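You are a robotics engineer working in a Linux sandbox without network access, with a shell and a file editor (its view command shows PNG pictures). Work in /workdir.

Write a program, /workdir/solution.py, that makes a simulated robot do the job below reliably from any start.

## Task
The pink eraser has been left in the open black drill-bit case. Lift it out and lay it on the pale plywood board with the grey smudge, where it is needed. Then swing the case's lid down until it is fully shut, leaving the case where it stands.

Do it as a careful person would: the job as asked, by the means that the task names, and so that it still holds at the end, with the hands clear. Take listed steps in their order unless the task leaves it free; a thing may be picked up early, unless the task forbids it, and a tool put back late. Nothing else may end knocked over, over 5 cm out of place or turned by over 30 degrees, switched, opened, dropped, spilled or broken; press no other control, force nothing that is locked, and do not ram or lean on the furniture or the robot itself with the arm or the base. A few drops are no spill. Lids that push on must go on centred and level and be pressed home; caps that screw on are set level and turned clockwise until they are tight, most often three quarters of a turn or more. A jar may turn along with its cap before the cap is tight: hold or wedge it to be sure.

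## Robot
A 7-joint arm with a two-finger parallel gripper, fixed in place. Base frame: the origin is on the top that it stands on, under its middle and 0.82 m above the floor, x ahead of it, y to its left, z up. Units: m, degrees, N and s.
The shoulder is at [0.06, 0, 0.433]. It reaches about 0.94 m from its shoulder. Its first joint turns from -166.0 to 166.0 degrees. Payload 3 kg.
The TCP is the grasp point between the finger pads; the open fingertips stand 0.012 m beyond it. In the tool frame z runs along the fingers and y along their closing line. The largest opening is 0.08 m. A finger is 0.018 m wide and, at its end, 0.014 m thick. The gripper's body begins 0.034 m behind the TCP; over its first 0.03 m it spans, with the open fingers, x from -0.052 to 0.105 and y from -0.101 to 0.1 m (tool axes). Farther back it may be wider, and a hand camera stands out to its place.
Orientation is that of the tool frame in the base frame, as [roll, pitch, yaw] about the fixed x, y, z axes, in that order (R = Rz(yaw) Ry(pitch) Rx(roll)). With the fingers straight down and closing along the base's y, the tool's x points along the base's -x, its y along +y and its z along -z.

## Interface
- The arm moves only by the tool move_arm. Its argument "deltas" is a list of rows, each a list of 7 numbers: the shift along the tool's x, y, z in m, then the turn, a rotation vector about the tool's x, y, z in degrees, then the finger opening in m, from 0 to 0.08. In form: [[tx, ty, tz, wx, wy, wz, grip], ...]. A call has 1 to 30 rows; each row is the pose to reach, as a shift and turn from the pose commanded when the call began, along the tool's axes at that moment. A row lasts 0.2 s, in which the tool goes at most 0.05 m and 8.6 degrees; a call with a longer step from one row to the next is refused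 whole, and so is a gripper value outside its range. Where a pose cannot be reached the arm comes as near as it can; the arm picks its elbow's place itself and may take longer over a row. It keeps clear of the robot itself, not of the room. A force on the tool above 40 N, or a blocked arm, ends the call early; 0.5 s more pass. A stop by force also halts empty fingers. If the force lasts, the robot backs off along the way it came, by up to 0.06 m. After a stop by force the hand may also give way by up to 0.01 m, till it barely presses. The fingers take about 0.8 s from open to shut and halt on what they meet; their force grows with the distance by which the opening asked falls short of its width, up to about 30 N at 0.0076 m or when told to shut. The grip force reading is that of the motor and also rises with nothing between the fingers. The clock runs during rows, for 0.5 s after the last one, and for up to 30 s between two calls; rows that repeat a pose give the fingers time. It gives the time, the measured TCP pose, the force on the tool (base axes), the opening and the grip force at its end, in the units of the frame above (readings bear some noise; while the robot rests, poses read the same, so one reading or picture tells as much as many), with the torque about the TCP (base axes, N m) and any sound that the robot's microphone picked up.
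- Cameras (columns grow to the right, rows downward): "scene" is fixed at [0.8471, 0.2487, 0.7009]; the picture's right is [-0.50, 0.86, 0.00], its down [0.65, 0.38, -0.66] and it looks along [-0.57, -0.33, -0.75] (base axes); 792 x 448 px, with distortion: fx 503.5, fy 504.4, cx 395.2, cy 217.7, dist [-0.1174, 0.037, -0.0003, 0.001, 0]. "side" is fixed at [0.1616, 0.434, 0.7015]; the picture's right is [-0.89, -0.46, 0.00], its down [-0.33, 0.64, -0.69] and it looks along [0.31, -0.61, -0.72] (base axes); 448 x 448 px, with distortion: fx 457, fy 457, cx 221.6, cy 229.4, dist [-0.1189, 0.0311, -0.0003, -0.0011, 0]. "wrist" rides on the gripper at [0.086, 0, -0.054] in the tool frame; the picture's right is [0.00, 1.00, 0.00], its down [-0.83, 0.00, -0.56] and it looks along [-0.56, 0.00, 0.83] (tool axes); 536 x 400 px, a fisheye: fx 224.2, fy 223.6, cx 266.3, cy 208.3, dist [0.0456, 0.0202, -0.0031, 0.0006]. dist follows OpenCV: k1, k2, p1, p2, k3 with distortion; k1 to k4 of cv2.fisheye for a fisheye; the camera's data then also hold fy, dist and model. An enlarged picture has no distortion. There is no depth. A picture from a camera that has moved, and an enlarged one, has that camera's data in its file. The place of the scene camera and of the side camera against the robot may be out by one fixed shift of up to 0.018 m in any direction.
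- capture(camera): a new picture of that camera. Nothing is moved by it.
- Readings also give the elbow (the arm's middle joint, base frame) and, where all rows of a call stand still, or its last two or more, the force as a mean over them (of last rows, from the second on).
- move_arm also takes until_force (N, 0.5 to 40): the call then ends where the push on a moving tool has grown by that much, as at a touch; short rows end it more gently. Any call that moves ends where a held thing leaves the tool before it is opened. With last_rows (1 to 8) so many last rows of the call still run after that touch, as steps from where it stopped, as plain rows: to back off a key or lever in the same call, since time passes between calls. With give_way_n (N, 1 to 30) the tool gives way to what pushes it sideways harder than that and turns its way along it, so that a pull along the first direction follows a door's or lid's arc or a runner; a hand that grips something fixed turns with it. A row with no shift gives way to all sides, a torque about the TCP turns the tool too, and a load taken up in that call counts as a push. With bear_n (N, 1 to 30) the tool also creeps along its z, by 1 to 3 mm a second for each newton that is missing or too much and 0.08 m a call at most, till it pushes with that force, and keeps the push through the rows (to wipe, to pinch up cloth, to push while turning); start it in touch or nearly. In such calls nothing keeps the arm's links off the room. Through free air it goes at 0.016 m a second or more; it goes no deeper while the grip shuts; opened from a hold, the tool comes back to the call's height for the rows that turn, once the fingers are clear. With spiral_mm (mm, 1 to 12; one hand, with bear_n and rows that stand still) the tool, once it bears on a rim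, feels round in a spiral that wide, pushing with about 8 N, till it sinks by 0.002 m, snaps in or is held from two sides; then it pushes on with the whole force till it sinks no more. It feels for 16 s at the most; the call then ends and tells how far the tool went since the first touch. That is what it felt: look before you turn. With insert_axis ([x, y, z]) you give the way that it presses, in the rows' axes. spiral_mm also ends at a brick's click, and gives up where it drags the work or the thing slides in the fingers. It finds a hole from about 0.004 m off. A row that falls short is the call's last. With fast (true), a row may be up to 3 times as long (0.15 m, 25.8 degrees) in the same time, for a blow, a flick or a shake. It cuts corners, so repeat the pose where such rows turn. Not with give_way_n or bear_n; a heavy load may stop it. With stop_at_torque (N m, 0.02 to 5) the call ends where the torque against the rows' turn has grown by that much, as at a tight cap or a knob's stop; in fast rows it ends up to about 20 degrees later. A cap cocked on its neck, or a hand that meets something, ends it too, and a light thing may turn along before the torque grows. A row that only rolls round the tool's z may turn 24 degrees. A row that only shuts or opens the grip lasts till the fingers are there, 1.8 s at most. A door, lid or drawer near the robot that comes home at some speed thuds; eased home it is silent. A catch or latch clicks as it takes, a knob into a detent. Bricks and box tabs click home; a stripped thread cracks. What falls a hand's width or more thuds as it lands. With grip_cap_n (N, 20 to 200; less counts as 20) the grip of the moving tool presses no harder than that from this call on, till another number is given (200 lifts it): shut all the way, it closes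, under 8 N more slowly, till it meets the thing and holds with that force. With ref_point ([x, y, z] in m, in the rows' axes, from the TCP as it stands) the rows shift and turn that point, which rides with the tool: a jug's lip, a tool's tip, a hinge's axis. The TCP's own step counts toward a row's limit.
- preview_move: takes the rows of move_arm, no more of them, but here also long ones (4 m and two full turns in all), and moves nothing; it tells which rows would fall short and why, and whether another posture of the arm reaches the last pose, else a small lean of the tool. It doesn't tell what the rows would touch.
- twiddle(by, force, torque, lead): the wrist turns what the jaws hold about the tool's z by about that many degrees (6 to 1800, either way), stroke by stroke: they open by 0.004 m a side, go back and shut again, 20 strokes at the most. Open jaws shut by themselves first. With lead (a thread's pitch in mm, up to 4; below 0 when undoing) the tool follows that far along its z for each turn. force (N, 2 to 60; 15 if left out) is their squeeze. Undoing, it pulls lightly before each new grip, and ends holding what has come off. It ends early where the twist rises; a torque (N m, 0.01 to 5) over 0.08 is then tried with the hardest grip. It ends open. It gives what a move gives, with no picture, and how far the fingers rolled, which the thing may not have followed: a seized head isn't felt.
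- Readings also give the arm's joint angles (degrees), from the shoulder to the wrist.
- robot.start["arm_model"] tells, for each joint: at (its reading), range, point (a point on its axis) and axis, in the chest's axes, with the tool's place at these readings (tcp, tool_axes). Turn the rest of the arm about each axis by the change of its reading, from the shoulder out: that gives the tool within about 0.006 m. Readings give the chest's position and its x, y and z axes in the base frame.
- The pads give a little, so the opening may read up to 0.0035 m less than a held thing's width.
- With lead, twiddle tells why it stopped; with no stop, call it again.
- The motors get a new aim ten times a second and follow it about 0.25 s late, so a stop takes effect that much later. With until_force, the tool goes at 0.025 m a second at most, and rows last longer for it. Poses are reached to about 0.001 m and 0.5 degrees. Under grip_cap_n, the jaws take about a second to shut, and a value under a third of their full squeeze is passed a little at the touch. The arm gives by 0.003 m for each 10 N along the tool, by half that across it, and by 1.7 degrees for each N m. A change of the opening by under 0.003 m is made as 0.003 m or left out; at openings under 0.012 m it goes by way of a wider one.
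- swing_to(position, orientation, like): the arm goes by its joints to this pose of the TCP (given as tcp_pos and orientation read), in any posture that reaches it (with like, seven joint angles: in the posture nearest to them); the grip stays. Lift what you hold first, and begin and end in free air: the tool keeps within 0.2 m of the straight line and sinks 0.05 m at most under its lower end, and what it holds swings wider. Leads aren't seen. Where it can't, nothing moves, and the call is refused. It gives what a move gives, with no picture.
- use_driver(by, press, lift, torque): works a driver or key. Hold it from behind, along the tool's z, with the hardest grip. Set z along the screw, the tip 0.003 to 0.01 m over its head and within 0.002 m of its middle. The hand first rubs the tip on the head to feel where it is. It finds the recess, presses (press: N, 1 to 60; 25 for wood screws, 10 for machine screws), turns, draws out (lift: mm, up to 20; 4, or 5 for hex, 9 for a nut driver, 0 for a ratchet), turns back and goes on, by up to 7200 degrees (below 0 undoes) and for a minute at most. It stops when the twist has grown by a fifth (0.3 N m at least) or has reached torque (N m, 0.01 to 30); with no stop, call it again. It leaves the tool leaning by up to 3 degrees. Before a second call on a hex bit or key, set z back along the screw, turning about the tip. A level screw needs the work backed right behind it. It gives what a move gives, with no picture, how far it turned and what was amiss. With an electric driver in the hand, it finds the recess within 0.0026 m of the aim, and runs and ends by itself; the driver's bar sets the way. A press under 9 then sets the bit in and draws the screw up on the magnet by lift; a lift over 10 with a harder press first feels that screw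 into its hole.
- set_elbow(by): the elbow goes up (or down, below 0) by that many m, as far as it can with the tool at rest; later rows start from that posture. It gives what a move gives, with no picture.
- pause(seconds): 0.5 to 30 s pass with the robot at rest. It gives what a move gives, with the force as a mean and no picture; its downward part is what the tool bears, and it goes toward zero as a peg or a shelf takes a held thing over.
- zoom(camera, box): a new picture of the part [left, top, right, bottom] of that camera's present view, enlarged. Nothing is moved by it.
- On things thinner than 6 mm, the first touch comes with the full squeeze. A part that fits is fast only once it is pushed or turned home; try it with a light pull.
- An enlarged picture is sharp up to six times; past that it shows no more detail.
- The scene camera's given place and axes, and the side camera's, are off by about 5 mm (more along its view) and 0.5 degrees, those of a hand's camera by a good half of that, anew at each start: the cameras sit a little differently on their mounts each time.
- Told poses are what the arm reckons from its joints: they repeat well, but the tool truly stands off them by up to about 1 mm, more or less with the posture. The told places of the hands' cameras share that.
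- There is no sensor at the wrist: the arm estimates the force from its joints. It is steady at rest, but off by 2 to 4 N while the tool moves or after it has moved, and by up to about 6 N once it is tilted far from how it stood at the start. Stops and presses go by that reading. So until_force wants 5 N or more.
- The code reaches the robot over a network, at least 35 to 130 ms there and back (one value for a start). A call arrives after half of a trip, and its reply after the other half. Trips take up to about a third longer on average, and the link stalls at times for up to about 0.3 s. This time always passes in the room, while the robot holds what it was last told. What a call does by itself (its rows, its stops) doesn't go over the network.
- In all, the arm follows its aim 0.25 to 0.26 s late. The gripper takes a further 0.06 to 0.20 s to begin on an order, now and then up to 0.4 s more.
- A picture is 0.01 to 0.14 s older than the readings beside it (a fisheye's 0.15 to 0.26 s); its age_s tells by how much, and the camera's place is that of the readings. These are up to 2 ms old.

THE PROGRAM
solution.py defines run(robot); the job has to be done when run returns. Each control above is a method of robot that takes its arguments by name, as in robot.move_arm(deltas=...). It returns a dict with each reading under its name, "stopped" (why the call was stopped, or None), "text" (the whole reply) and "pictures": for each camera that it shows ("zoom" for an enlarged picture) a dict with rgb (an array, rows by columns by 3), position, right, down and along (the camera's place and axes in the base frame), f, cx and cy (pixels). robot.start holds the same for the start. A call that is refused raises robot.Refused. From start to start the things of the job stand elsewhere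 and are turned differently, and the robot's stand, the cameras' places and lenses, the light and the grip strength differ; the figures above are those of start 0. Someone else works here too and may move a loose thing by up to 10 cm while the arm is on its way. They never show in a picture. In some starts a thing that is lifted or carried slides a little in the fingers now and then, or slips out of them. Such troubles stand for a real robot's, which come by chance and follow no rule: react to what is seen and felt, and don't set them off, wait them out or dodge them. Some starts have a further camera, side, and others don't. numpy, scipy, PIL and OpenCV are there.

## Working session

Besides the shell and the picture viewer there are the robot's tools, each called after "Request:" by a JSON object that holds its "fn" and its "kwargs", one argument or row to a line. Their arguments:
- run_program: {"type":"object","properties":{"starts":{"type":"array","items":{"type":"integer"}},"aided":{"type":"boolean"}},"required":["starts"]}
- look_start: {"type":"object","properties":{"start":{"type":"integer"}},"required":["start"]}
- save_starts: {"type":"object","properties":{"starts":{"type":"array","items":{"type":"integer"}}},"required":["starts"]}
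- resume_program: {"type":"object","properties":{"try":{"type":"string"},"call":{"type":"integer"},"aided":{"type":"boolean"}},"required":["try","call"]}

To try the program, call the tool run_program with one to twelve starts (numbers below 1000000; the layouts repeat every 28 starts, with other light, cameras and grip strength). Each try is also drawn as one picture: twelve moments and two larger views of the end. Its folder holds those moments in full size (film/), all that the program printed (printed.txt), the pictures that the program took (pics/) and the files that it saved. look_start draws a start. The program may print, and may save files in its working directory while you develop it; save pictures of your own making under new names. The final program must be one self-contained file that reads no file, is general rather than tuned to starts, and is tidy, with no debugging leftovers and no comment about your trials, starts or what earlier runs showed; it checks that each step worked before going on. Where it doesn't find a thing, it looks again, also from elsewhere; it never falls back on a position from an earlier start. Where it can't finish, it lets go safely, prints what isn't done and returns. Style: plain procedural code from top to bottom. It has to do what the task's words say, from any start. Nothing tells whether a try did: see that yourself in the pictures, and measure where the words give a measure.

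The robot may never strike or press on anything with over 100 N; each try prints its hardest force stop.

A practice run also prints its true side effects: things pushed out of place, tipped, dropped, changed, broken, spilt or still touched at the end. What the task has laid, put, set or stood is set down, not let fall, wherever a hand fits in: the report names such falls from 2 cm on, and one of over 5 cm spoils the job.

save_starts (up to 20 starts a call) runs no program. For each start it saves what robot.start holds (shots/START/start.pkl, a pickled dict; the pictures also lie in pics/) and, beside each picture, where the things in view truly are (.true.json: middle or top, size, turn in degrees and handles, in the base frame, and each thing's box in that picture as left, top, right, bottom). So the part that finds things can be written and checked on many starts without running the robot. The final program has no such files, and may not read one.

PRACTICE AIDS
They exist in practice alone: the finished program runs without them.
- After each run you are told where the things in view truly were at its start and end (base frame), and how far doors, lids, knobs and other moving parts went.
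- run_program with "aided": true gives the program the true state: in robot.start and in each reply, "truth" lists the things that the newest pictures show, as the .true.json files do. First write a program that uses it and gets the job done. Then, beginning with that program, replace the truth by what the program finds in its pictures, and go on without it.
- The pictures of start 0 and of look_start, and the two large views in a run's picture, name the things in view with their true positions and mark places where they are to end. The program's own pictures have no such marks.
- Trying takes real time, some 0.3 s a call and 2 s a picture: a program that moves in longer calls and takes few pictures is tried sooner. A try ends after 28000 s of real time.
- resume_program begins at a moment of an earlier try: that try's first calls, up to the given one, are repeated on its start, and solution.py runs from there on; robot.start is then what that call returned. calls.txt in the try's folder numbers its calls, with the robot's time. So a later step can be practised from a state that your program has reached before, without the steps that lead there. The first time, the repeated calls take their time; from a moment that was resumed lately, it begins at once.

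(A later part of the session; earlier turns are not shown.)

```bash
cd /workdir; cat solution.py
```

```text
"""Move the eraser from the drill-bit case to the plywood board, then shut the case."""
import itertools

import cv2
import numpy as np
from scipy.optimize import least_squares
from scipy.spatial.transform import Rotation

# Sizes of the things (m). A thing's pose is (x, y, turn in degrees); its own u axis runs
# along its length, and the case's v axis points from its front to its hinge.
ERASER, ERASER_EDGE = (0.055, 0.024, 0.014), 0.0025
BOARD = (0.200, 0.140, 0.012)
CASE = (0.115, 0.066, 0.019)
CASE_CORNER, CASE_WALL, CASE_FLOOR = 0.008, 0.003, 0.004
HINGE_V, HINGE_Z = 0.033, 0.020
LID_LENGTH, LID_THICKNESS, LID_OPEN = 0.069, 0.004, 120.0

# The hand (m). It always points straight down; its heading is the direction of its x axis.
TIP, FINGER_WIDTH, FINGER_THICKNESS, WIDE_OPEN = 0.012, 0.018, 0.017, 0.08
BODY_START, BODY_MIDDLE, BODY_SIZE = 0.034, 0.0265, (0.157, 0.202)

# Heights of the TCP (m), and places to search from.
TRAVEL_Z, VIEW_Z, ABOVE_LID_Z, CARRY_Z = 0.21, 0.16, 0.11, 0.055
LOOKOUTS = [(0.45, 0.0, 0.30), (0.62, 0.10, 0.30), (0.40, 0.20, 0.28), (0.45, -0.20, 0.28)]

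# The part of the bench plane that pictures are mapped onto.
MAP_ORIGIN, MAP_CELL, MAP_SIZE = np.array([0.10, -0.45]), 0.001, 900


# ---------------------------------------------------------------- geometry

def turn(degrees):
    c, s = np.cos(np.radians(degrees)), np.sin(np.radians(degrees))
    return np.array([[c, -s], [s, c]])


def to_base(pose, points):
    """Points (2 or 3 columns) given in a thing's own axes, in the base frame."""
    points = np.array(points, float)
    points[..., :2] = points[..., :2] @ turn(pose[2]).T + pose[:2]
    return points


def outside(pose, size, points):
    """How far points lie outside a thing's rectangle (negative inside)."""
    local = (np.asarray(points)[..., :2] - pose[:2]) @ turn(pose[2])
    return (np.abs(local) - np.array(size[:2]) / 2).max(axis=-1)


def apart(one, other):
    return np.linalg.norm(np.subtract(one[:2], other[:2]))


def block(pose, size, foot):
    return to_base(pose, [(u * size[0] / 2, v * size[1] / 2, foot + z * size[2])
                          for u in (-1, 1) for v in (-1, 1) for z in (0, 1)])


def lid_point(angle, radius, above=0.0):
    """(v, z) of a point that lies `radius` from the hinge and `above` the lid's inner face."""
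    c, s = np.cos(np.radians(angle)), np.sin(np.radians(angle))
    return np.array([HINGE_V - radius * c + above * s, HINGE_Z + radius * s + above * c])


def case_shape(case):
    """Tray and lid as two convex point sets; a case is (x, y, turn, lid angle)."""
    arc = np.radians([0, 30, 60, 90])
    quarter = np.array(CASE[:2]) / 2 + CASE_CORNER * (np.c_[np.cos(arc), np.sin(arc)] - 1)
    tray = [(su * u, sv * v, z) for u, v in quarter
            for su in (-1, 1) for sv in (-1, 1) for z in (0, CASE[2])]
    lid = [(su * CASE[0] / 2, *lid_point(case[3], radius, above)) for su in (-1, 1)
           for radius in (0, LID_LENGTH) for above in (0, LID_THICKNESS)]
    return [to_base(case, tray), to_base(case, lid)]


def board_shape(board):
    return [block(board, BOARD, 0.0)]


def lid_face(case):
    """A grid of points on the lid's inner face."""
    return to_base(case, [(u, *lid_point(case[3], radius))
                          for u in np.linspace(-CASE[0] / 2, CASE[0] / 2, 13)
                          for radius in np.linspace(0, LID_LENGTH, 24)])


def level(points, case, board, margin=0.0):
    """Height of the bench, board, case floor or case wall at points; `margin` widens edges."""
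    from_case = outside(case, CASE, points)
    return np.select([from_case < -CASE_WALL - margin, from_case < margin,
                      outside(board, BOARD, points) < margin], [CASE_FLOOR, CASE[2], BOARD[2]], 0.0)


def eraser_foot(eraser, case, board):
    """About how high the middle of the eraser's underside lies."""
    under = level(to_base(eraser, [(u, 0) for u in np.linspace(-0.021, 0.021, 22)]), case, board)
    return (under[:11].max() + under[11:].max()) / 2


# ---------------------------------------------------------------- seeing

def project(picture, points):
    """Pixel positions of base-frame points, and which of them the picture shows."""
    axes = np.array([picture['right'], picture['down'], picture['along']])
    x, y, z = np.moveaxis((points - picture['position']) @ axes.T, -1, 0)
    height, width = picture['rgb'].shape[:2]
    k = picture.get('dist', np.zeros(5))
    radius = np.hypot(x, y) + 1e-9
    slant = np.arctan2(radius, z)
    if picture.get('model') == 'fisheye':
        bent = slant * np.polyval([k[3], k[2], k[1], k[0], 1], slant ** 2)
        x, y = x * bent / radius, y * bent / radius
        shown = (slant < 1.5) & (bent * picture['f'] < 0.46 * width)
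    else:
        shown = slant < 1.0
        x, y = x / np.where(shown, z, 1), y / np.where(shown, z, 1)
        r2 = x * x + y * y
        gain = np.polyval([k[4], k[1], k[0], 1], r2)
        x, y = (x * gain + 2 * k[2] * x * y + k[3] * (r2 + 2 * x * x),
                y * gain + 2 * k[3] * x * y + k[2] * (r2 + 2 * y * y))
    column = picture['cx'] + picture['f'] * x
    row = picture['cy'] + picture.get('fy', picture['f']) * y
    shown &= (column > 1) & (column < width - 2) & (row > 1) & (row < height - 2)
    return column.astype(np.float32), row.astype(np.float32), shown


def top_view(picture, hand=None):
    """Map a picture onto the bench plane and sort its colours, taking the bench as white.

    `hand` is the tool's reading for a wrist picture: the part of the picture from the
    fingertips on counts as not shown.
    """
    steps = np.arange(MAP_SIZE) * MAP_CELL
    x, y = np.meshgrid(MAP_ORIGIN[0] + steps, MAP_ORIGIN[1] + steps)
    points = np.dstack([x, y, np.zeros_like(x)])
    eye = np.array(picture['position'], float)
    column, row, shown = project(picture, points)
    if hand is not None:
        axes = Rotation.from_euler('xyz', hand['orientation'], degrees=True).as_matrix()
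        rays = (points - eye) @ axes
        fingertip = [FINGER_WIDTH / 2 + 0.003, 0.0, TIP + 0.004] - (eye - hand['tcp_pos']) @ axes
        shown &= rays[..., 0] * fingertip[2] > rays[..., 2] * fingertip[0]
    smooth = cv2.GaussianBlur(picture['rgb'].astype(np.float32), (0, 0), 0.7)
    colour = cv2.remap(smooth, column, row, cv2.INTER_LINEAR) + 1.0
    samples = colour[shown][::16]
    if len(samples) > 100:
        low, high = np.percentile(samples[:, 2], [75, 95])
        colour /= np.median(samples[(samples[:, 2] >= low) & (samples[:, 2] <= high)], axis=0)
    light = colour.mean(axis=2)
    red = np.log(colour[..., 0] / colour[..., 1])
    yellow = np.log(colour[..., 1] / colour[..., 2])
    return {'eye': eye, 'shown': shown, 'light': light,
            'pink': shown & (red > 0.16) & (red - yellow > 0.12) & (light > 0.33),
            'dark': shown & (light < 0.48),
            'wood': shown & (red + yellow > 0.12) & (light > 0.48)}


def patches(view, mask, least, most, bridge, hidden=False):
    """Filled patches of a mask with an area (m2) in range, each with its visible outline."""
    known = view['shown'] & ~np.asarray(hidden)
    clear = cv2.erode(known.astype(np.uint8), np.ones((7, 7), np.uint8)) > 0
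    mask = cv2.morphologyEx(mask.astype(np.uint8), cv2.MORPH_OPEN, np.ones((3, 3), np.uint8))
    mask = cv2.morphologyEx(mask, cv2.MORPH_CLOSE, np.ones((bridge, bridge), np.uint8))
    found = []
    for contour in cv2.findContours(mask, cv2.RETR_EXTERNAL, cv2.CHAIN_APPROX_NONE)[0]:
        cells = contour[:, 0]
        cells = cells[clear[cells[:, 1], cells[:, 0]]]
        if least < cv2.contourArea(contour) * MAP_CELL ** 2 < most and len(cells) > 40:
            filled = cv2.drawContours(np.zeros_like(mask), [contour], 0, 1, -1) > 0
            middle, sides, angle = cv2.minAreaRect(contour)
            found.append({'filled': filled & known, 'known': known,
                          'outline': MAP_ORIGIN + cells[::1 + len(cells) // 200] * MAP_CELL,
                          'middle': MAP_ORIGIN + np.array(middle) * MAP_CELL,
                          'turn': angle if sides[0] > sides[1] else angle + 90})
    return found


def silhouette(view, points):
    """The polygon that a convex body covers on the bench plane, seen from the camera."""
    eye = view['eye']
    drop = np.maximum(eye[2] - points[:, 2:], 0.01)
    flat = eye[:2] + (points[:, :2] - eye[:2]) * eye[2] / drop
    return flat[cv2.convexHull(flat.astype(np.float32), returnPoints=False)[:, 0]]


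def outline_gaps(view, bodies, outline):
    """Signed distance of each outline point from the silhouette of the bodies."""
    gaps = []
    for body in bodies:
        corners = silhouette(view, body)
        edges = np.roll(corners, -1, axis=0) - corners
        normals = edges[:, ::-1] * [1, -1] / np.linalg.norm(edges, axis=1, keepdims=True)
        gaps.append((outline @ normals.T - (corners * normals).sum(axis=1)).max(axis=1))
    return np.min(gaps, axis=0)


def centred(view, patch, shape, *angles):
    """The pose with these angles at which the shape's silhouette is centred on the patch."""
    pose = np.array([*patch['middle'], *angles])
    for _ in range(4):
        corners = np.vstack([silhouette(view, body) for body in shape(pose)])
        pose[:2] += 0.7 * (patch['middle'] - cv2.minAreaRect(corners.astype(np.float32))[0])
    return pose


def fit(view, patch, shape, guess):
    """Fit a shape to a patch. Gives their overlap and the share in view (0 to 1), and the pose."""
    count = len(guess)
    bounds = ([-np.inf, -np.inf, -np.inf, -2.0][:count],
              [np.inf, np.inf, np.inf, LID_OPEN + 2.0][:count])
    pose = np.array(guess, float)
    for softness in (0.010, 0.0015):
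        pose = least_squares(lambda p: 1000 * outline_gaps(view, shape(p), patch['outline']), pose,
                             bounds=bounds, x_scale=[0.001, 0.001, 1.0, 1.0][:count],
                             loss='cauchy', f_scale=1000 * softness, max_nfev=25).x
    drawn = np.zeros((MAP_SIZE, MAP_SIZE), np.uint8)
    whole = 0.0
    for body in shape(pose):
        cells = (silhouette(view, body) - MAP_ORIGIN) / MAP_CELL
        cv2.fillConvexPoly(drawn, np.round(cells * 16).astype(np.int32), 1, shift=4)
        whole = max(whole, cv2.contourArea(cells.astype(np.float32)), drawn.sum())
    visible = (drawn > 0) & patch['known']
    overlap = (visible & patch['filled']).sum() / (visible | patch['filled']).sum()
    return overlap, visible.sum() / whole, pose


def best_of(fits, least, last=None):
    """The best fit's pose, or None. A thing half out of view counts only near its last place."""
    fair = [(overlap + 0.1 * share, pose) for overlap, share, pose in fits if overlap >= least
            and (share > 0.75 or (share > 0.4 and last is not None and apart(pose, last) < 0.12))]
    return max(fair, key=lambda pair: pair[0])[1] if fair else None


def see_case(view, last=None):
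    """The case in a view, or None. `last` settles which side of a shut case has the hinge."""
    fits = []
    for patch in patches(view, view['dark'] | view['pink'], 0.005, 0.05, 11, view['pink']):
        if last is None:
            guesses = [centred(view, patch, case_shape, patch['turn'] + quarter, LID_OPEN)
                       for quarter in (0, 90, 180, 270)]
        else:
            guesses = [last] + [centred(view, patch, case_shape, last[2], angle)
                                for angle in (0, 60, LID_OPEN)]
        fits += [fit(view, patch, case_shape, guess) for guess in guesses]
    return best_of(fits, 0.82)


def see_board(view, last=None):
    fits = []
    for patch in patches(view, view['wood'], 0.007, 0.04, 5):
        guesses = [centred(view, patch, board_shape, patch['turn'] + quarter) for quarter in (0, 90)]
        if last is not None:
            guesses.append(last)
        fits += [fit(view, patch, board_shape, guess) for guess in guesses]
    return best_of(fits, 0.85, last)


def see_eraser(view, case, board, last=None):
    """The eraser, found by its bright upper face, on whatever lies under it, or None."""
    fits = []
    for whole in patches(view, view['pink'], 0.0004, 0.005, 3):
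        bright = view['light'] > 0.75 * np.percentile(view['light'][whole['filled']], 75)
        for patch in patches(view, whole['filled'] & bright, 0.0003, 0.005, 3):
            for width, height in (ERASER[1:], ERASER[:0:-1]):
                pose = [*patch['middle'], patch['turn']]
                top = CASE_FLOOR + height
                for _ in range(2):
                    def shape(pose, top=top):
                        return [block(pose, (ERASER[0] - ERASER_EDGE, width - ERASER_EDGE, 0.0), top)]
                    result = fit(view, patch, shape, centred(view, patch, shape, pose[2]))
                    pose = result[2]
                    top = eraser_foot(pose, case, board) + height
                fits.append(result)
    return best_of(fits, 0.6, last)


# ---------------------------------------------------------------- moving and looking

def position(arm):
    return np.array(arm['now']['tcp_pos'], float)


def reachable_heading(heading):
    """The same direction, counted within the one turn that the wrist joint spans."""
    return (heading + 315.0) % 360.0 - 315.0


def present_heading(arm):
    return reachable_heading(arm['now']['orientation'][2])


def move(arm, points, heading=None, grip=None, step=0.04, **options):
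    """Go through the points with the fingers pointing down. True if it got there unstopped."""
    if grip is not None:
        arm['grip'] = grip
    first_heading = present_heading(arm)
    if heading is not None:
        arm['heading'] = reachable_heading(heading)
    swing = arm['heading'] - first_heading
    line = np.vstack([position(arm), points])
    length = np.r_[0, np.cumsum(np.linalg.norm(np.diff(line, axis=0), axis=1))]
    count = int(max(1, np.ceil(length[-1] / step), np.ceil(abs(swing) / 7.0)))
    shares = np.arange(1, count + 1) / count
    for begin in range(0, count, 24):
        inverse = Rotation.from_euler('xyz', arm['now']['orientation'], degrees=True).inv()
        rows = []
        for share in shares[begin:begin + 24]:
            point = [np.interp(share * length[-1], length, column) for column in line.T]
            aim = Rotation.from_euler('xyz', [180, 0, first_heading + share * swing], degrees=True)
            rows.append([*inverse.apply(point - position(arm)).tolist(),
                         *(inverse * aim).as_rotvec(degrees=True).tolist(), arm['grip']])
        arm['now'] = arm['robot'].move_arm(deltas=rows, **options)
        if arm['now']['stopped']:
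            return False
    return np.linalg.norm(position(arm) - line[-1]) < 0.006


def set_grip(arm, opening):
    arm['grip'] = float(opening)
    arm['now'] = arm['robot'].move_arm(deltas=[[0.0] * 6 + [arm['grip']]])


def rise(arm, height):
    here = position(arm)
    return here[2] > height - 0.005 or move(arm, [(*here[:2], height)])


def travel(arm, point, heading=None, grip=None):
    """Go up, across and down to a point at or above the viewing height."""
    rise(arm, VIEW_Z)
    over = max(point[2], min(position(arm)[2], TRAVEL_Z))
    return move(arm, [(*point[:2], over), point], heading, grip)


def touch_down(arm, lowest, force):
    """Sink straight down till the hand meets something. True if it did."""
    move(arm, [(*position(arm)[:2], lowest)], step=0.003, until_force=force)
    return bool(arm['now']['stopped'])


def holding(arm):
    return arm['grip'] == 0.0 and arm['now']['grip_width'] > 0.008


def look(arm, camera='wrist'):
    picture = arm['robot'].capture(camera=camera)['pictures'][camera]
    if camera != 'wrist':
        return top_view(picture)
    error = np.append(turn(present_heading(arm)) @ arm['camera_error'], 0.0)
    hand = {'tcp_pos': position(arm) - error, 'orientation': arm['now']['orientation']}
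    return top_view({**picture, 'position': picture['position'] - error}, hand)


def search(arm, see, *known):
    """Look for a thing with every camera, from here and then from other places."""
    for spot in [None, (*position(arm)[:2], TRAVEL_Z)] + LOOKOUTS:
        if spot is not None:
            travel(arm, spot)
        for camera in arm['cameras']:
            pose = see(look(arm, camera), *known)
            if pose is not None:
                return pose
    return None


def inspect_case(arm, case):
    """Measure the case from above its front. Gives the case and that view, or two Nones."""
    for _ in range(4):
        if case is None:
            break
        travel(arm, to_base(case, (0, 0.02, VIEW_Z)), case[2] - 90, WIDE_OPEN)
        view = look(arm)
        seen = see_case(view, case)
        if seen is not None and apart(seen, case) < 0.03:
            return seen, view
        case = seen if seen is not None else search(arm, see_case, case)
    return None, None


def calibrate(arm, case):
    """Find how far the wrist camera is off on its mount, from two looks a quarter turn apart.

    A third look makes sure that the case stood still meanwhile. Gives the case, or None.
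    """
    case, _ = inspect_case(arm, case)
    for _ in range(3):
        if case is None:
            break
        before, headings = case, [case[2] - 180, case[2] - 90]
        travel(arm, to_base(case, (0.02, 0, VIEW_Z)), headings[0])
        from_side = see_case(look(arm), case)
        case, _ = inspect_case(arm, case)
        if from_side is not None and case is not None and apart(case, before) < 0.003:
            error = np.linalg.solve(turn(headings[0]) - turn(headings[1]), from_side[:2] - case[:2])
            if np.linalg.norm(error) < 0.02:
                arm['camera_error'] = error
                break
    return case


# ---------------------------------------------------------------- the eraser

def plan_grasp(eraser, case, board):
    """The grasp that gets the fingers lowest with the hand clear of the lid, or None."""
    lid = lid_face(case)
    top = eraser_foot(eraser, case, board) + ERASER[2]
    best = None
    for quarter, shift, slack in itertools.product((0, 90, 180, 270), np.arange(-6, 7) * 0.003,
                                                   (0.022, 0.012)):
        lengthwise = quarter % 180 == 90
        heading = reachable_heading(eraser[2] + quarter)
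        if not -270 < heading < -20 or (lengthwise and abs(shift) > 0.007):
            continue
        width = ERASER[0] if lengthwise else ERASER[1]
        hand = np.array([*(eraser[:2] + turn(heading) @ [shift, 0]), heading])
        fingers = to_base(hand, [(x, side * y) for side in (-1, 1)
                                 for x in np.linspace(-FINGER_WIDTH / 2, FINGER_WIDTH / 2, 5)
                                 for y in np.linspace(width / 2 + 0.003,
                                                      (width + slack) / 2 + FINGER_THICKNESS, 8)])
        tips = level(fingers, case, board, 0.003).max() + 0.003
        body = np.array([*to_base(hand, (BODY_MIDDLE, 0)), heading])
        high_lid = lid[lid[:, 2] > tips + TIP + BODY_START - 0.002]
        finger_gap = np.linalg.norm(fingers[:, None] - lid[None, :, :2], axis=2).min()
        if tips > top - 0.005 or finger_gap < 0.006 or (outside(body, BODY_SIZE, high_lid) < 0.004).any():
            continue
        cost = (tips + 0.2 * abs(shift) - 0.2 * slack + 0.004 * lengthwise
                + 1e-5 * abs(heading - reachable_heading(case[2] - 90)))
        if best is None or cost < best['cost']:
            best = {'cost': cost, 'spot': hand[:2], 'heading': heading, 'height': tips + TIP,
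                    'width': width, 'opening': width + slack}
    return best


def pick_up(arm, eraser, case, board):
    """Grip the eraser and lift it to the carrying height. True if it is in the hand then."""
    grasp = plan_grasp(eraser, case, board)
    if grasp is None:
        print('There is no room for the fingers beside the eraser.')
        return False
    travel(arm, (*grasp['spot'], VIEW_Z), grasp['heading'], grasp['opening'])
    for height in (ABOVE_LID_Z, grasp['height'] + 0.045):
        if not move(arm, [(*grasp['spot'], height)]):
            return False
        seen = see_eraser(look(arm), case, board, eraser)
        if seen is None or apart(seen, eraser) > 0.008:
            print('The eraser is not where it was; looking again.')
            return False
    move(arm, [(*grasp['spot'], grasp['height'])], step=0.005, until_force=7)
    if position(arm)[2] > grasp['height'] + 0.005:
        print('The fingers met something on the way down; looking again.')
        return False
    set_grip(arm, 0.0)
    if not holding(arm) or arm['now']['grip_width'] > grasp['width'] + 0.006:
        print('The fingers missed the eraser; looking again.')
        set_grip(arm, grasp['opening'])
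        return False
    move(arm, [(*grasp['spot'], CARRY_Z)], step=0.01)
    return holding(arm)


def carry(arm, target, case):
    """Carry the eraser low to a spot, leaving the case by its front, away from the lid."""
    way = [position(arm)[:2], np.array(target[:2])]
    if outside(case, CASE, way[0]) < 0:
        along = (way[0] - case[:2]) @ turn(case[2])[:, 0]
        way.insert(1, to_base(case, (along, -(CASE[1] + ERASER[0]) / 2 - 0.005)))
    track = np.vstack([np.linspace(a, b, 20) for a, b in zip(way, way[1:])])[20 * (len(way) - 2):]
    lid_gap = np.linalg.norm(track[:, None] - lid_face(case)[None, :, :2], axis=2).min()
    height = CARRY_Z if lid_gap > 0.04 and position(arm)[2] < ABOVE_LID_Z else ABOVE_LID_Z + 0.01
    rise(arm, height)
    height = max(height, position(arm)[2])
    return move(arm, [(*spot, height) for spot in way[1:]], step=0.025) and holding(arm)


def lay_down(arm, case, board):
    """Set the held eraser on the middle of the board. Gives whether it did, and the board."""
    for _ in range(4):
        if not carry(arm, board, case):
            return False, board
        seen = search(arm, see_board, board)
        if seen is None:
            return False, board
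        board = seen
        if apart(board, position(arm)) < 0.012:
            break
    else:
        return False, board
    if position(arm)[2] > CARRY_Z + 0.01:
        move(arm, [(*position(arm)[:2], CARRY_Z)], step=0.02)
    for force in (6, 9):
        if not holding(arm):
            return False, board
        touch_down(arm, BOARD[2] + TIP - 0.003, force)
        if position(arm)[2] < BOARD[2] + TIP + 0.007:
            break
    if not holding(arm):
        return False, board
    set_grip(arm, min(WIDE_OPEN, arm['now']['grip_width'] + 0.025))
    return True, board


def let_go(arm):
    """Set down anything still held, right below the hand, and lift the hand clear."""
    if holding(arm):
        touch_down(arm, TIP, 7)
        set_grip(arm, min(WIDE_OPEN, arm['now']['grip_width'] + 0.025))
    rise(arm, VIEW_Z)


def lies_on_board(eraser, board):
    return outside(board, BOARD, block(eraser, ERASER, 0.0)).max() < -0.01


def move_eraser(arm, case, board):
    """Bring the eraser onto the board, picking it up again if it slips. Gives done, case, board."""
    for _ in range(8):
        seen, view = inspect_case(arm, case)
        if seen is None:
            print('The case cannot be found.')
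            break
        case = seen
        seen = see_board(view, board)
        board = seen if seen is not None else search(arm, see_board, board)
        if board is None:
            print('The board cannot be found.')
            break
        eraser = see_eraser(view, case, board)
        if eraser is None or outside(case, CASE, eraser) > 0:
            eraser = eraser if eraser is not None else search(arm, see_eraser, case, board)
            if eraser is None:
                print('The eraser cannot be found.')
                break
            travel(arm, (*eraser[:2], VIEW_Z))
            eraser = see_eraser(look(arm), case, board)
        if eraser is None or not pick_up(arm, eraser, case, board):
            let_go(arm)
            continue
        laid, board = lay_down(arm, case, board)
        let_go(arm)
        if not laid:
            print('The eraser did not get to the board in the hand; picking it up again.')
            continue
        done, board = check_eraser(arm, case, board)
        if done:
            return True, case, board
    return False, case, board


def check_eraser(arm, case, board):
    """Whether the eraser is seen lying on the board, and the board as now seen."""
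    view = look(arm)
    seen, eraser = see_board(view, board), see_eraser(view, case, board)
    if seen is None or eraser is None:
        seen = search(arm, see_board, board)
        if seen is None:
            return False, board
        travel(arm, (*seen[:2], VIEW_Z))
        eraser = search(arm, see_eraser, case, seen)
    return eraser is not None and lies_on_board(eraser, seen), seen


# ---------------------------------------------------------------- the lid

def lid_stroke(case):
    """TCP points that take the fingertips from behind the open lid round to nearly shut.

    The case is light and its hinge stiff. Up to the upright the fingers therefore climb more
    steeply than the lid's edge, so that their friction turns the lid instead of shoving the
    case; from there on their front edge follows the lid's back.
    """
    edge = [(HINGE_V + v, HINGE_Z + z) for v, z in
            [(0.055, 0.030), (0.045, 0.033), (0.030, 0.048), (0.018, 0.056)]]
    edge += [lid_point(angle, np.interp(angle, [45, 90], [0.057, 0.061]), LID_THICKNESS)
             for angle in np.linspace(90, 12, 14)]
    return to_base(case, [(0, v + FINGER_WIDTH / 2, z + TIP) for v, z in edge])


def push_lid(arm, case):
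    """Swing the lid down and press it home. True if it was heard or felt to get there."""
    if not move(arm, [(*lid_stroke(case)[0, :2], ABOVE_LID_Z + 0.005)], case[2] - 90, 0.025):
        return False
    seen = see_case(look(arm), case)
    if seen is None or apart(seen, case) > 0.008:
        print('The case is not where it was; looking again.')
        return False
    stroke = lid_stroke(case)
    if not move(arm, stroke[:1], step=0.005, until_force=8) or not move(arm, stroke[1:], step=0.007):
        return False
    home = HINGE_Z + LID_THICKNESS + TIP
    for force in (7, 18):
        touched = touch_down(arm, home - 0.008, force)
        if 'click' in arm['now']['text'] or (touched and abs(position(arm)[2] - home) < 0.0015):
            return True
    return False


def shut_lid(arm, case):
    """Shut the lid and see that it stays shut. Gives whether it does, and the case."""
    pressed = False
    for tries_left in range(4, -1, -1):
        seen, _ = inspect_case(arm, case)
        if seen is None:
            print('The case cannot be found.')
            break
        case = seen
        if pressed and case[3] < 10:
            return True, case
        if tries_left:
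            pressed = push_lid(arm, case)
    return False, case


# ---------------------------------------------------------------- the job

def do_job(arm):
    """Gives what is left undone, or None."""
    case = calibrate(arm, search(arm, see_case))
    board = search(arm, see_board)
    if case is None or board is None:
        return 'the case or the board was not found; the eraser is not moved and the lid not shut'
    done, case, board = move_eraser(arm, case, board)
    if not done:
        return 'the eraser is not on the board, and the lid is not shut'
    done, case = shut_lid(arm, case)
    if not done:
        return 'the lid is not fully shut'
    done, board = check_eraser(arm, case, board)
    if not done and not move_eraser(arm, case, board)[0]:
        return 'the eraser is no longer on the board'
    return None


def run(robot):
    cameras = [name for name in ('wrist', 'scene', 'side') if name in robot.start['pictures']]
    arm = {'robot': robot, 'now': robot.start, 'grip': WIDE_OPEN, 'cameras': cameras,
           'camera_error': np.zeros(2)}
    arm['heading'] = present_heading(arm)
    try:
        undone = do_job(arm)
    except robot.Refused as refusal:
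        undone = f'the job was cut short by a refused call ({refusal})'
    let_go(arm)
    print(f'Not done: {undone}.' if undone else 'The eraser lies on the board and the case is shut.')
```

```bash
cd /workdir; ls runs; for s in 107 108 105 109 103; do echo == $s; ls runs/008_start$s; cat runs/008_start$s/printed.txt; done
```

```text
003_start0
004_start0
005_start0
006_start13
006_start15
006_start17
006_start4
007_start15
007_start17
007_start25
008_start101
008_start102
008_start103
008_start104
008_start105
008_start106
008_start107
008_start108
008_start109
008_start110
== 107
calls.txt
film
film.png
pics
printed.txt
solution.py
The eraser did not get to the board in the hand; picking it up again.
There is no room for the fingers beside the eraser.
The eraser did not get to the board in the hand; picking it up again.
The eraser lies on the board and the case is shut.
== 108
calls.txt
film
film.png
pics
printed.txt
solution.py
The eraser did not get to the board in the hand; picking it up again.
The fingers missed the eraser; looking again.
The eraser lies on the board and the case is shut.
== 105
calls.txt
film
film.png
pics
printed.txt
solution.py
The eraser lies on the board and the case is shut.
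== 109
calls.txt
film
film.png
pics
printed.txt
solution.py
The eraser lies on the board and the case is shut.
== 103
calls.txt
film
film.png
pics
printed.txt
solution.py
The eraser lies on the board and the case is shut.
```

```bash
cd /workdir; cat runs/008_start107/calls.txt | cut -c1-220; ls runs/008_start107/pics | tr '\n' ' '
```

```text
1 0.1 s capture
2 4.0 s move_arm
3 4.0 s capture
4 8.1 s move_arm
5 8.2 s capture
6 11.8 s move_arm
7 11.8 s capture
8 12.5 s capture
9 13.6 s move_arm
10 13.6 s capture
11 15.7 s move_arm
12 16.6 s move_arm
13 16.7 s capture
14 17.9 s move_arm
15 17.9 s capture
16 20.8 s move_arm
17 22.4 s move_arm
18 23.9 s move_arm
19 26.1 s move_arm
20 27.3 s move_arm
21 28.6 s move_arm
22 28.7 s capture
23 30.6 s move_arm
24 30.7 s capture
25 32.1 s move_arm
26 32.2 s capture
27 33.9 s move_arm
28 34.0 s capture
29 35.6 s move_arm
30 36.5 s move_arm
31 36.6 s capture
32 37.7 s move_arm
33 37.8 s capture
34 40.4 s move_arm
35 41.6 s move_arm
36 43.0 s move_arm
37 44.4 s move_arm
38 45.7 s move_arm
39 47.6 s move_arm
40 47.7 s capture
41 50.0 s move_arm
42 50.0 s capture
43 51.6 s move_arm
44 52.6 s move_arm
45 52.7 s capture
46 53.6 s move_arm
47 53.7 s capture
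48 56.3 s move_arm
49 57.5 s move_arm
50 58.6 s move_arm
51 59.6 s move_arm
52 59.6 s capture
53 62.7 s move_arm
54 63.9 s move_arm
55 65.2 s move_arm
56 65.3 s capture
57 67.2 s move_arm
58 67.2 s capture
59 68.9 s move_arm
60 68.9 s capture
61 72.3 s move_arm
62 77.0 s move_arm
63 78.9 s move_arm
64 80.3 s move_arm
65 81.6 s move_arm
66 81.6 s capture
67 82.1 s capture
000_scene.json 000_scene.png 000_side.json 000_side.png 000_wrist.json 000_wrist.png 001_wrist.json 001_wrist.png 003_wrist.json 003_wrist.png 006_wrist.json 006_wrist.png 008_wrist.json 008_wrist.png 009_wrist.json 009_wrist.png 012_wrist.json 012_wrist.png 015_wrist.json 015_wrist.png 017_wrist.json 017_wrist.png 026_wrist.json 026_wrist.png 028_wrist.json 028_wrist.png 031_wrist.json 031_wrist.png 033_wrist.json 033_wrist.png 036_wrist.json 036_wrist.png 039_wrist.json 039_wrist.png 047_wrist.json 047_wrist.png 050_wrist.json 050_wrist.png 053_wrist.json 053_wrist.png 055_wrist.json 055_wrist.png 061_wrist.json 061_wrist.png 066_wrist.json 066_wrist.png 068_wrist.json 068_wrist.png 071_wrist.json 071_wrist.png 078_wrist.json 078_wrist.png 079_wrist.json 079_wrist.png 
```

View /workdir/runs/008_start107/film.png

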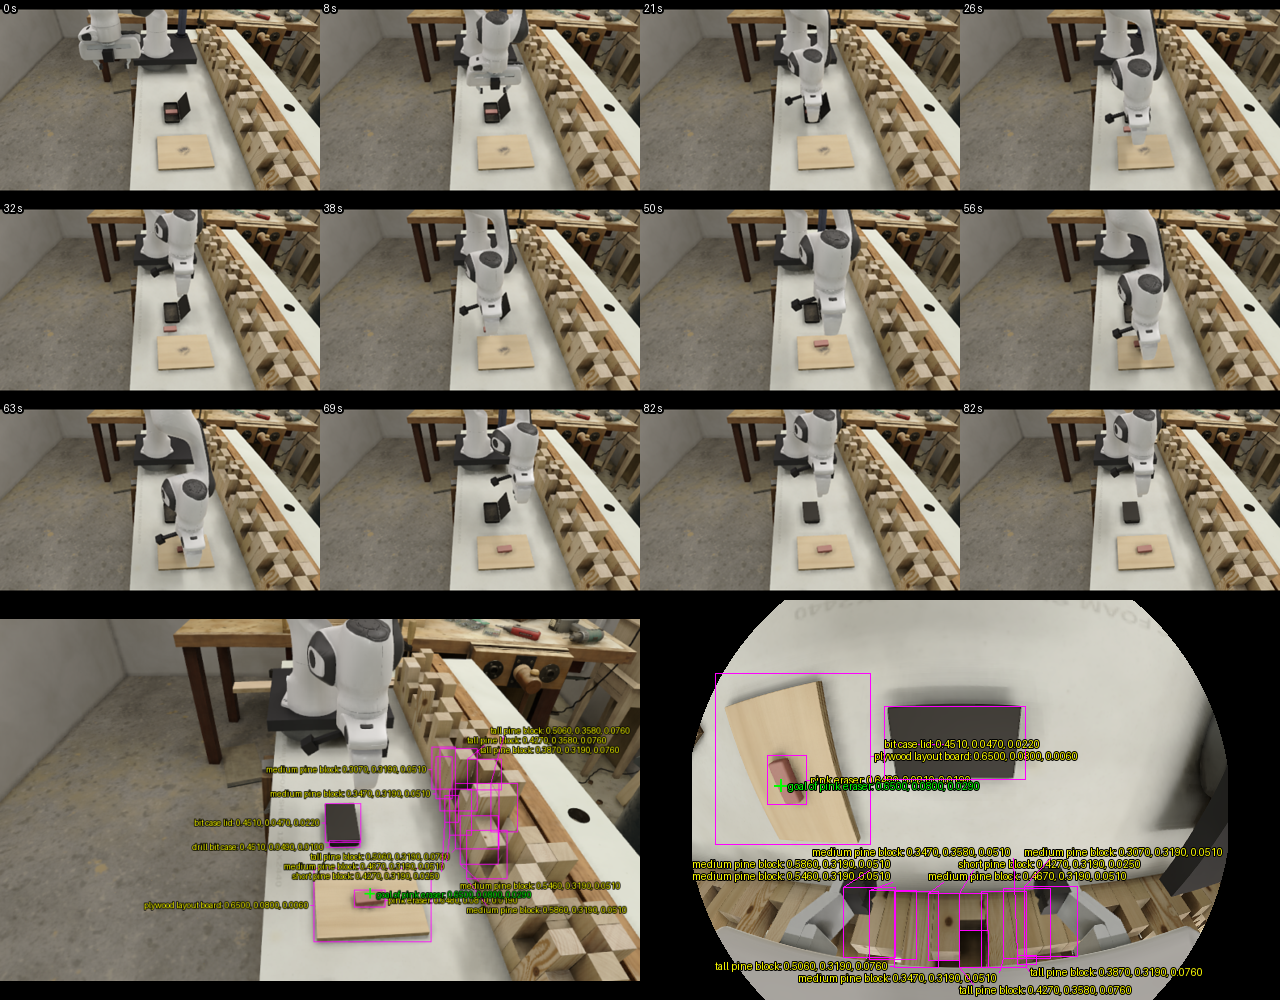

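```bash
cd /workdir; cat mont.py; R=runs/008_start107/pics; python3 mont.py v/a.png 500 3 $R/026_wrist.png $R/028_wrist.png $R/031_wrist.png $R/033_wrist.png $R/039_wrist.png $R/047_wrist.png $R/050_wrist.png $R/055_wrist.png $R/061_wrist.png; cat runs/008_start108/calls.txt | cut -c1-60 | tr '\n' ';'; ls runs/008_start108/pics | grep png | tr '\n' ' '
```

```text
import sys,cv2,numpy as np
out,w,cols=sys.argv[1],int(sys.argv[2]),int(sys.argv[3]); ims=[]
for f in sys.argv[4:]:
    im=cv2.imread(f); h=int(w*0.75); s=min(w/im.shape[1],h/im.shape[0])
    im=cv2.resize(im,None,fx=s,fy=s,interpolation=cv2.INTER_AREA)[:h,:w]; c=np.zeros((h,w,3),np.uint8); c[:im.shape[0],:im.shape[1]]=im
    cv2.putText(c,'/'.join(f.replace('pics/','').split('/')[-2:])[:-4],(4,14),0,0.45,(0,255,255),1); ims.append(c)
while len(ims)%cols: ims.append(ims[0]*0)
cv2.imwrite(out,np.vstack([np.hstack(ims[r:r+cols]) for r in range(0,len(ims),cols)]))
1 0.1 s capture;2 4.5 s move_arm;3 4.7 s capture;4 8.3 s move_arm;5 8.4 s capture;6 12.6 s move_arm;7 12.7 s capture;8 16.6 s move_arm;9 16.6 s capture;10 20.5 s move_arm;11 20.6 s capture;12 21.4 s capture;13 22.4 s move_arm;14 22.5 s capture;15 24.4 s move_arm;16 25.4 s move_arm;17 25.5 s capture;18 26.7 s move_arm;19 26.8 s capture;20 29.5 s move_arm;21 30.6 s move_arm;22 32.0 s move_arm;23 35.0 s move_arm;24 35.1 s capture;25 36.9 s move_arm;26 38.1 s move_arm;27 39.9 s move_arm;28 40.0 s capture;29 42.2 s move_arm;30 42.3 s capture;31 43.8 s move_arm;32 44.8 s move_arm;33 44.9 s capture;34 46.0 s move_arm;35 46.1 s capture;36 48.9 s move_arm;37 50.1 s move_arm;38 51.3 s move_arm;39 52.7 s move_arm;40 54.5 s move_arm;41 54.6 s capture;42 56.8 s move_arm;43 56.9 s capture;44 58.5 s move_arm;45 59.5 s move_arm;46 59.6 s capture;47 60.8 s move_arm;48 60.9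 s capture;49 63.8 s move_arm;50 65.5 s move_arm;51 66.7 s move_arm;52 67.7 s move_arm;53 67.8 s capture;54 71.0 s move_arm;55 72.2 s move_arm;56 73.6 s move_arm;57 73.7 s capture;58 76.0 s move_arm;59 76.1 s capture;60 77.8 s move_arm;61 77.9 s capture;62 81.2 s move_arm;63 86.0 s move_arm;64 87.8 s move_arm;65 89.2 s move_arm;66 90.5 s move_arm;67 90.6 s capture;68 91.1 s capture;000_scene.png 000_side.png 000_wrist.png 001_wrist.png 003_wrist.png 006_wrist.png 008_wrist.png 011_wrist.png 013_wrist.png 014_wrist.png 017_wrist.png 020_wrist.png 022_wrist.png 029_wrist.png 033_wrist.png 036_wrist.png 039_wrist.png 041_wrist.png 049_wrist.png 051_wrist.png 055_wrist.png 057_wrist.png 063_wrist.png 068_wrist.png 070_wrist.png 073_wrist.png 081_wrist.png 082_wrist.png 
```

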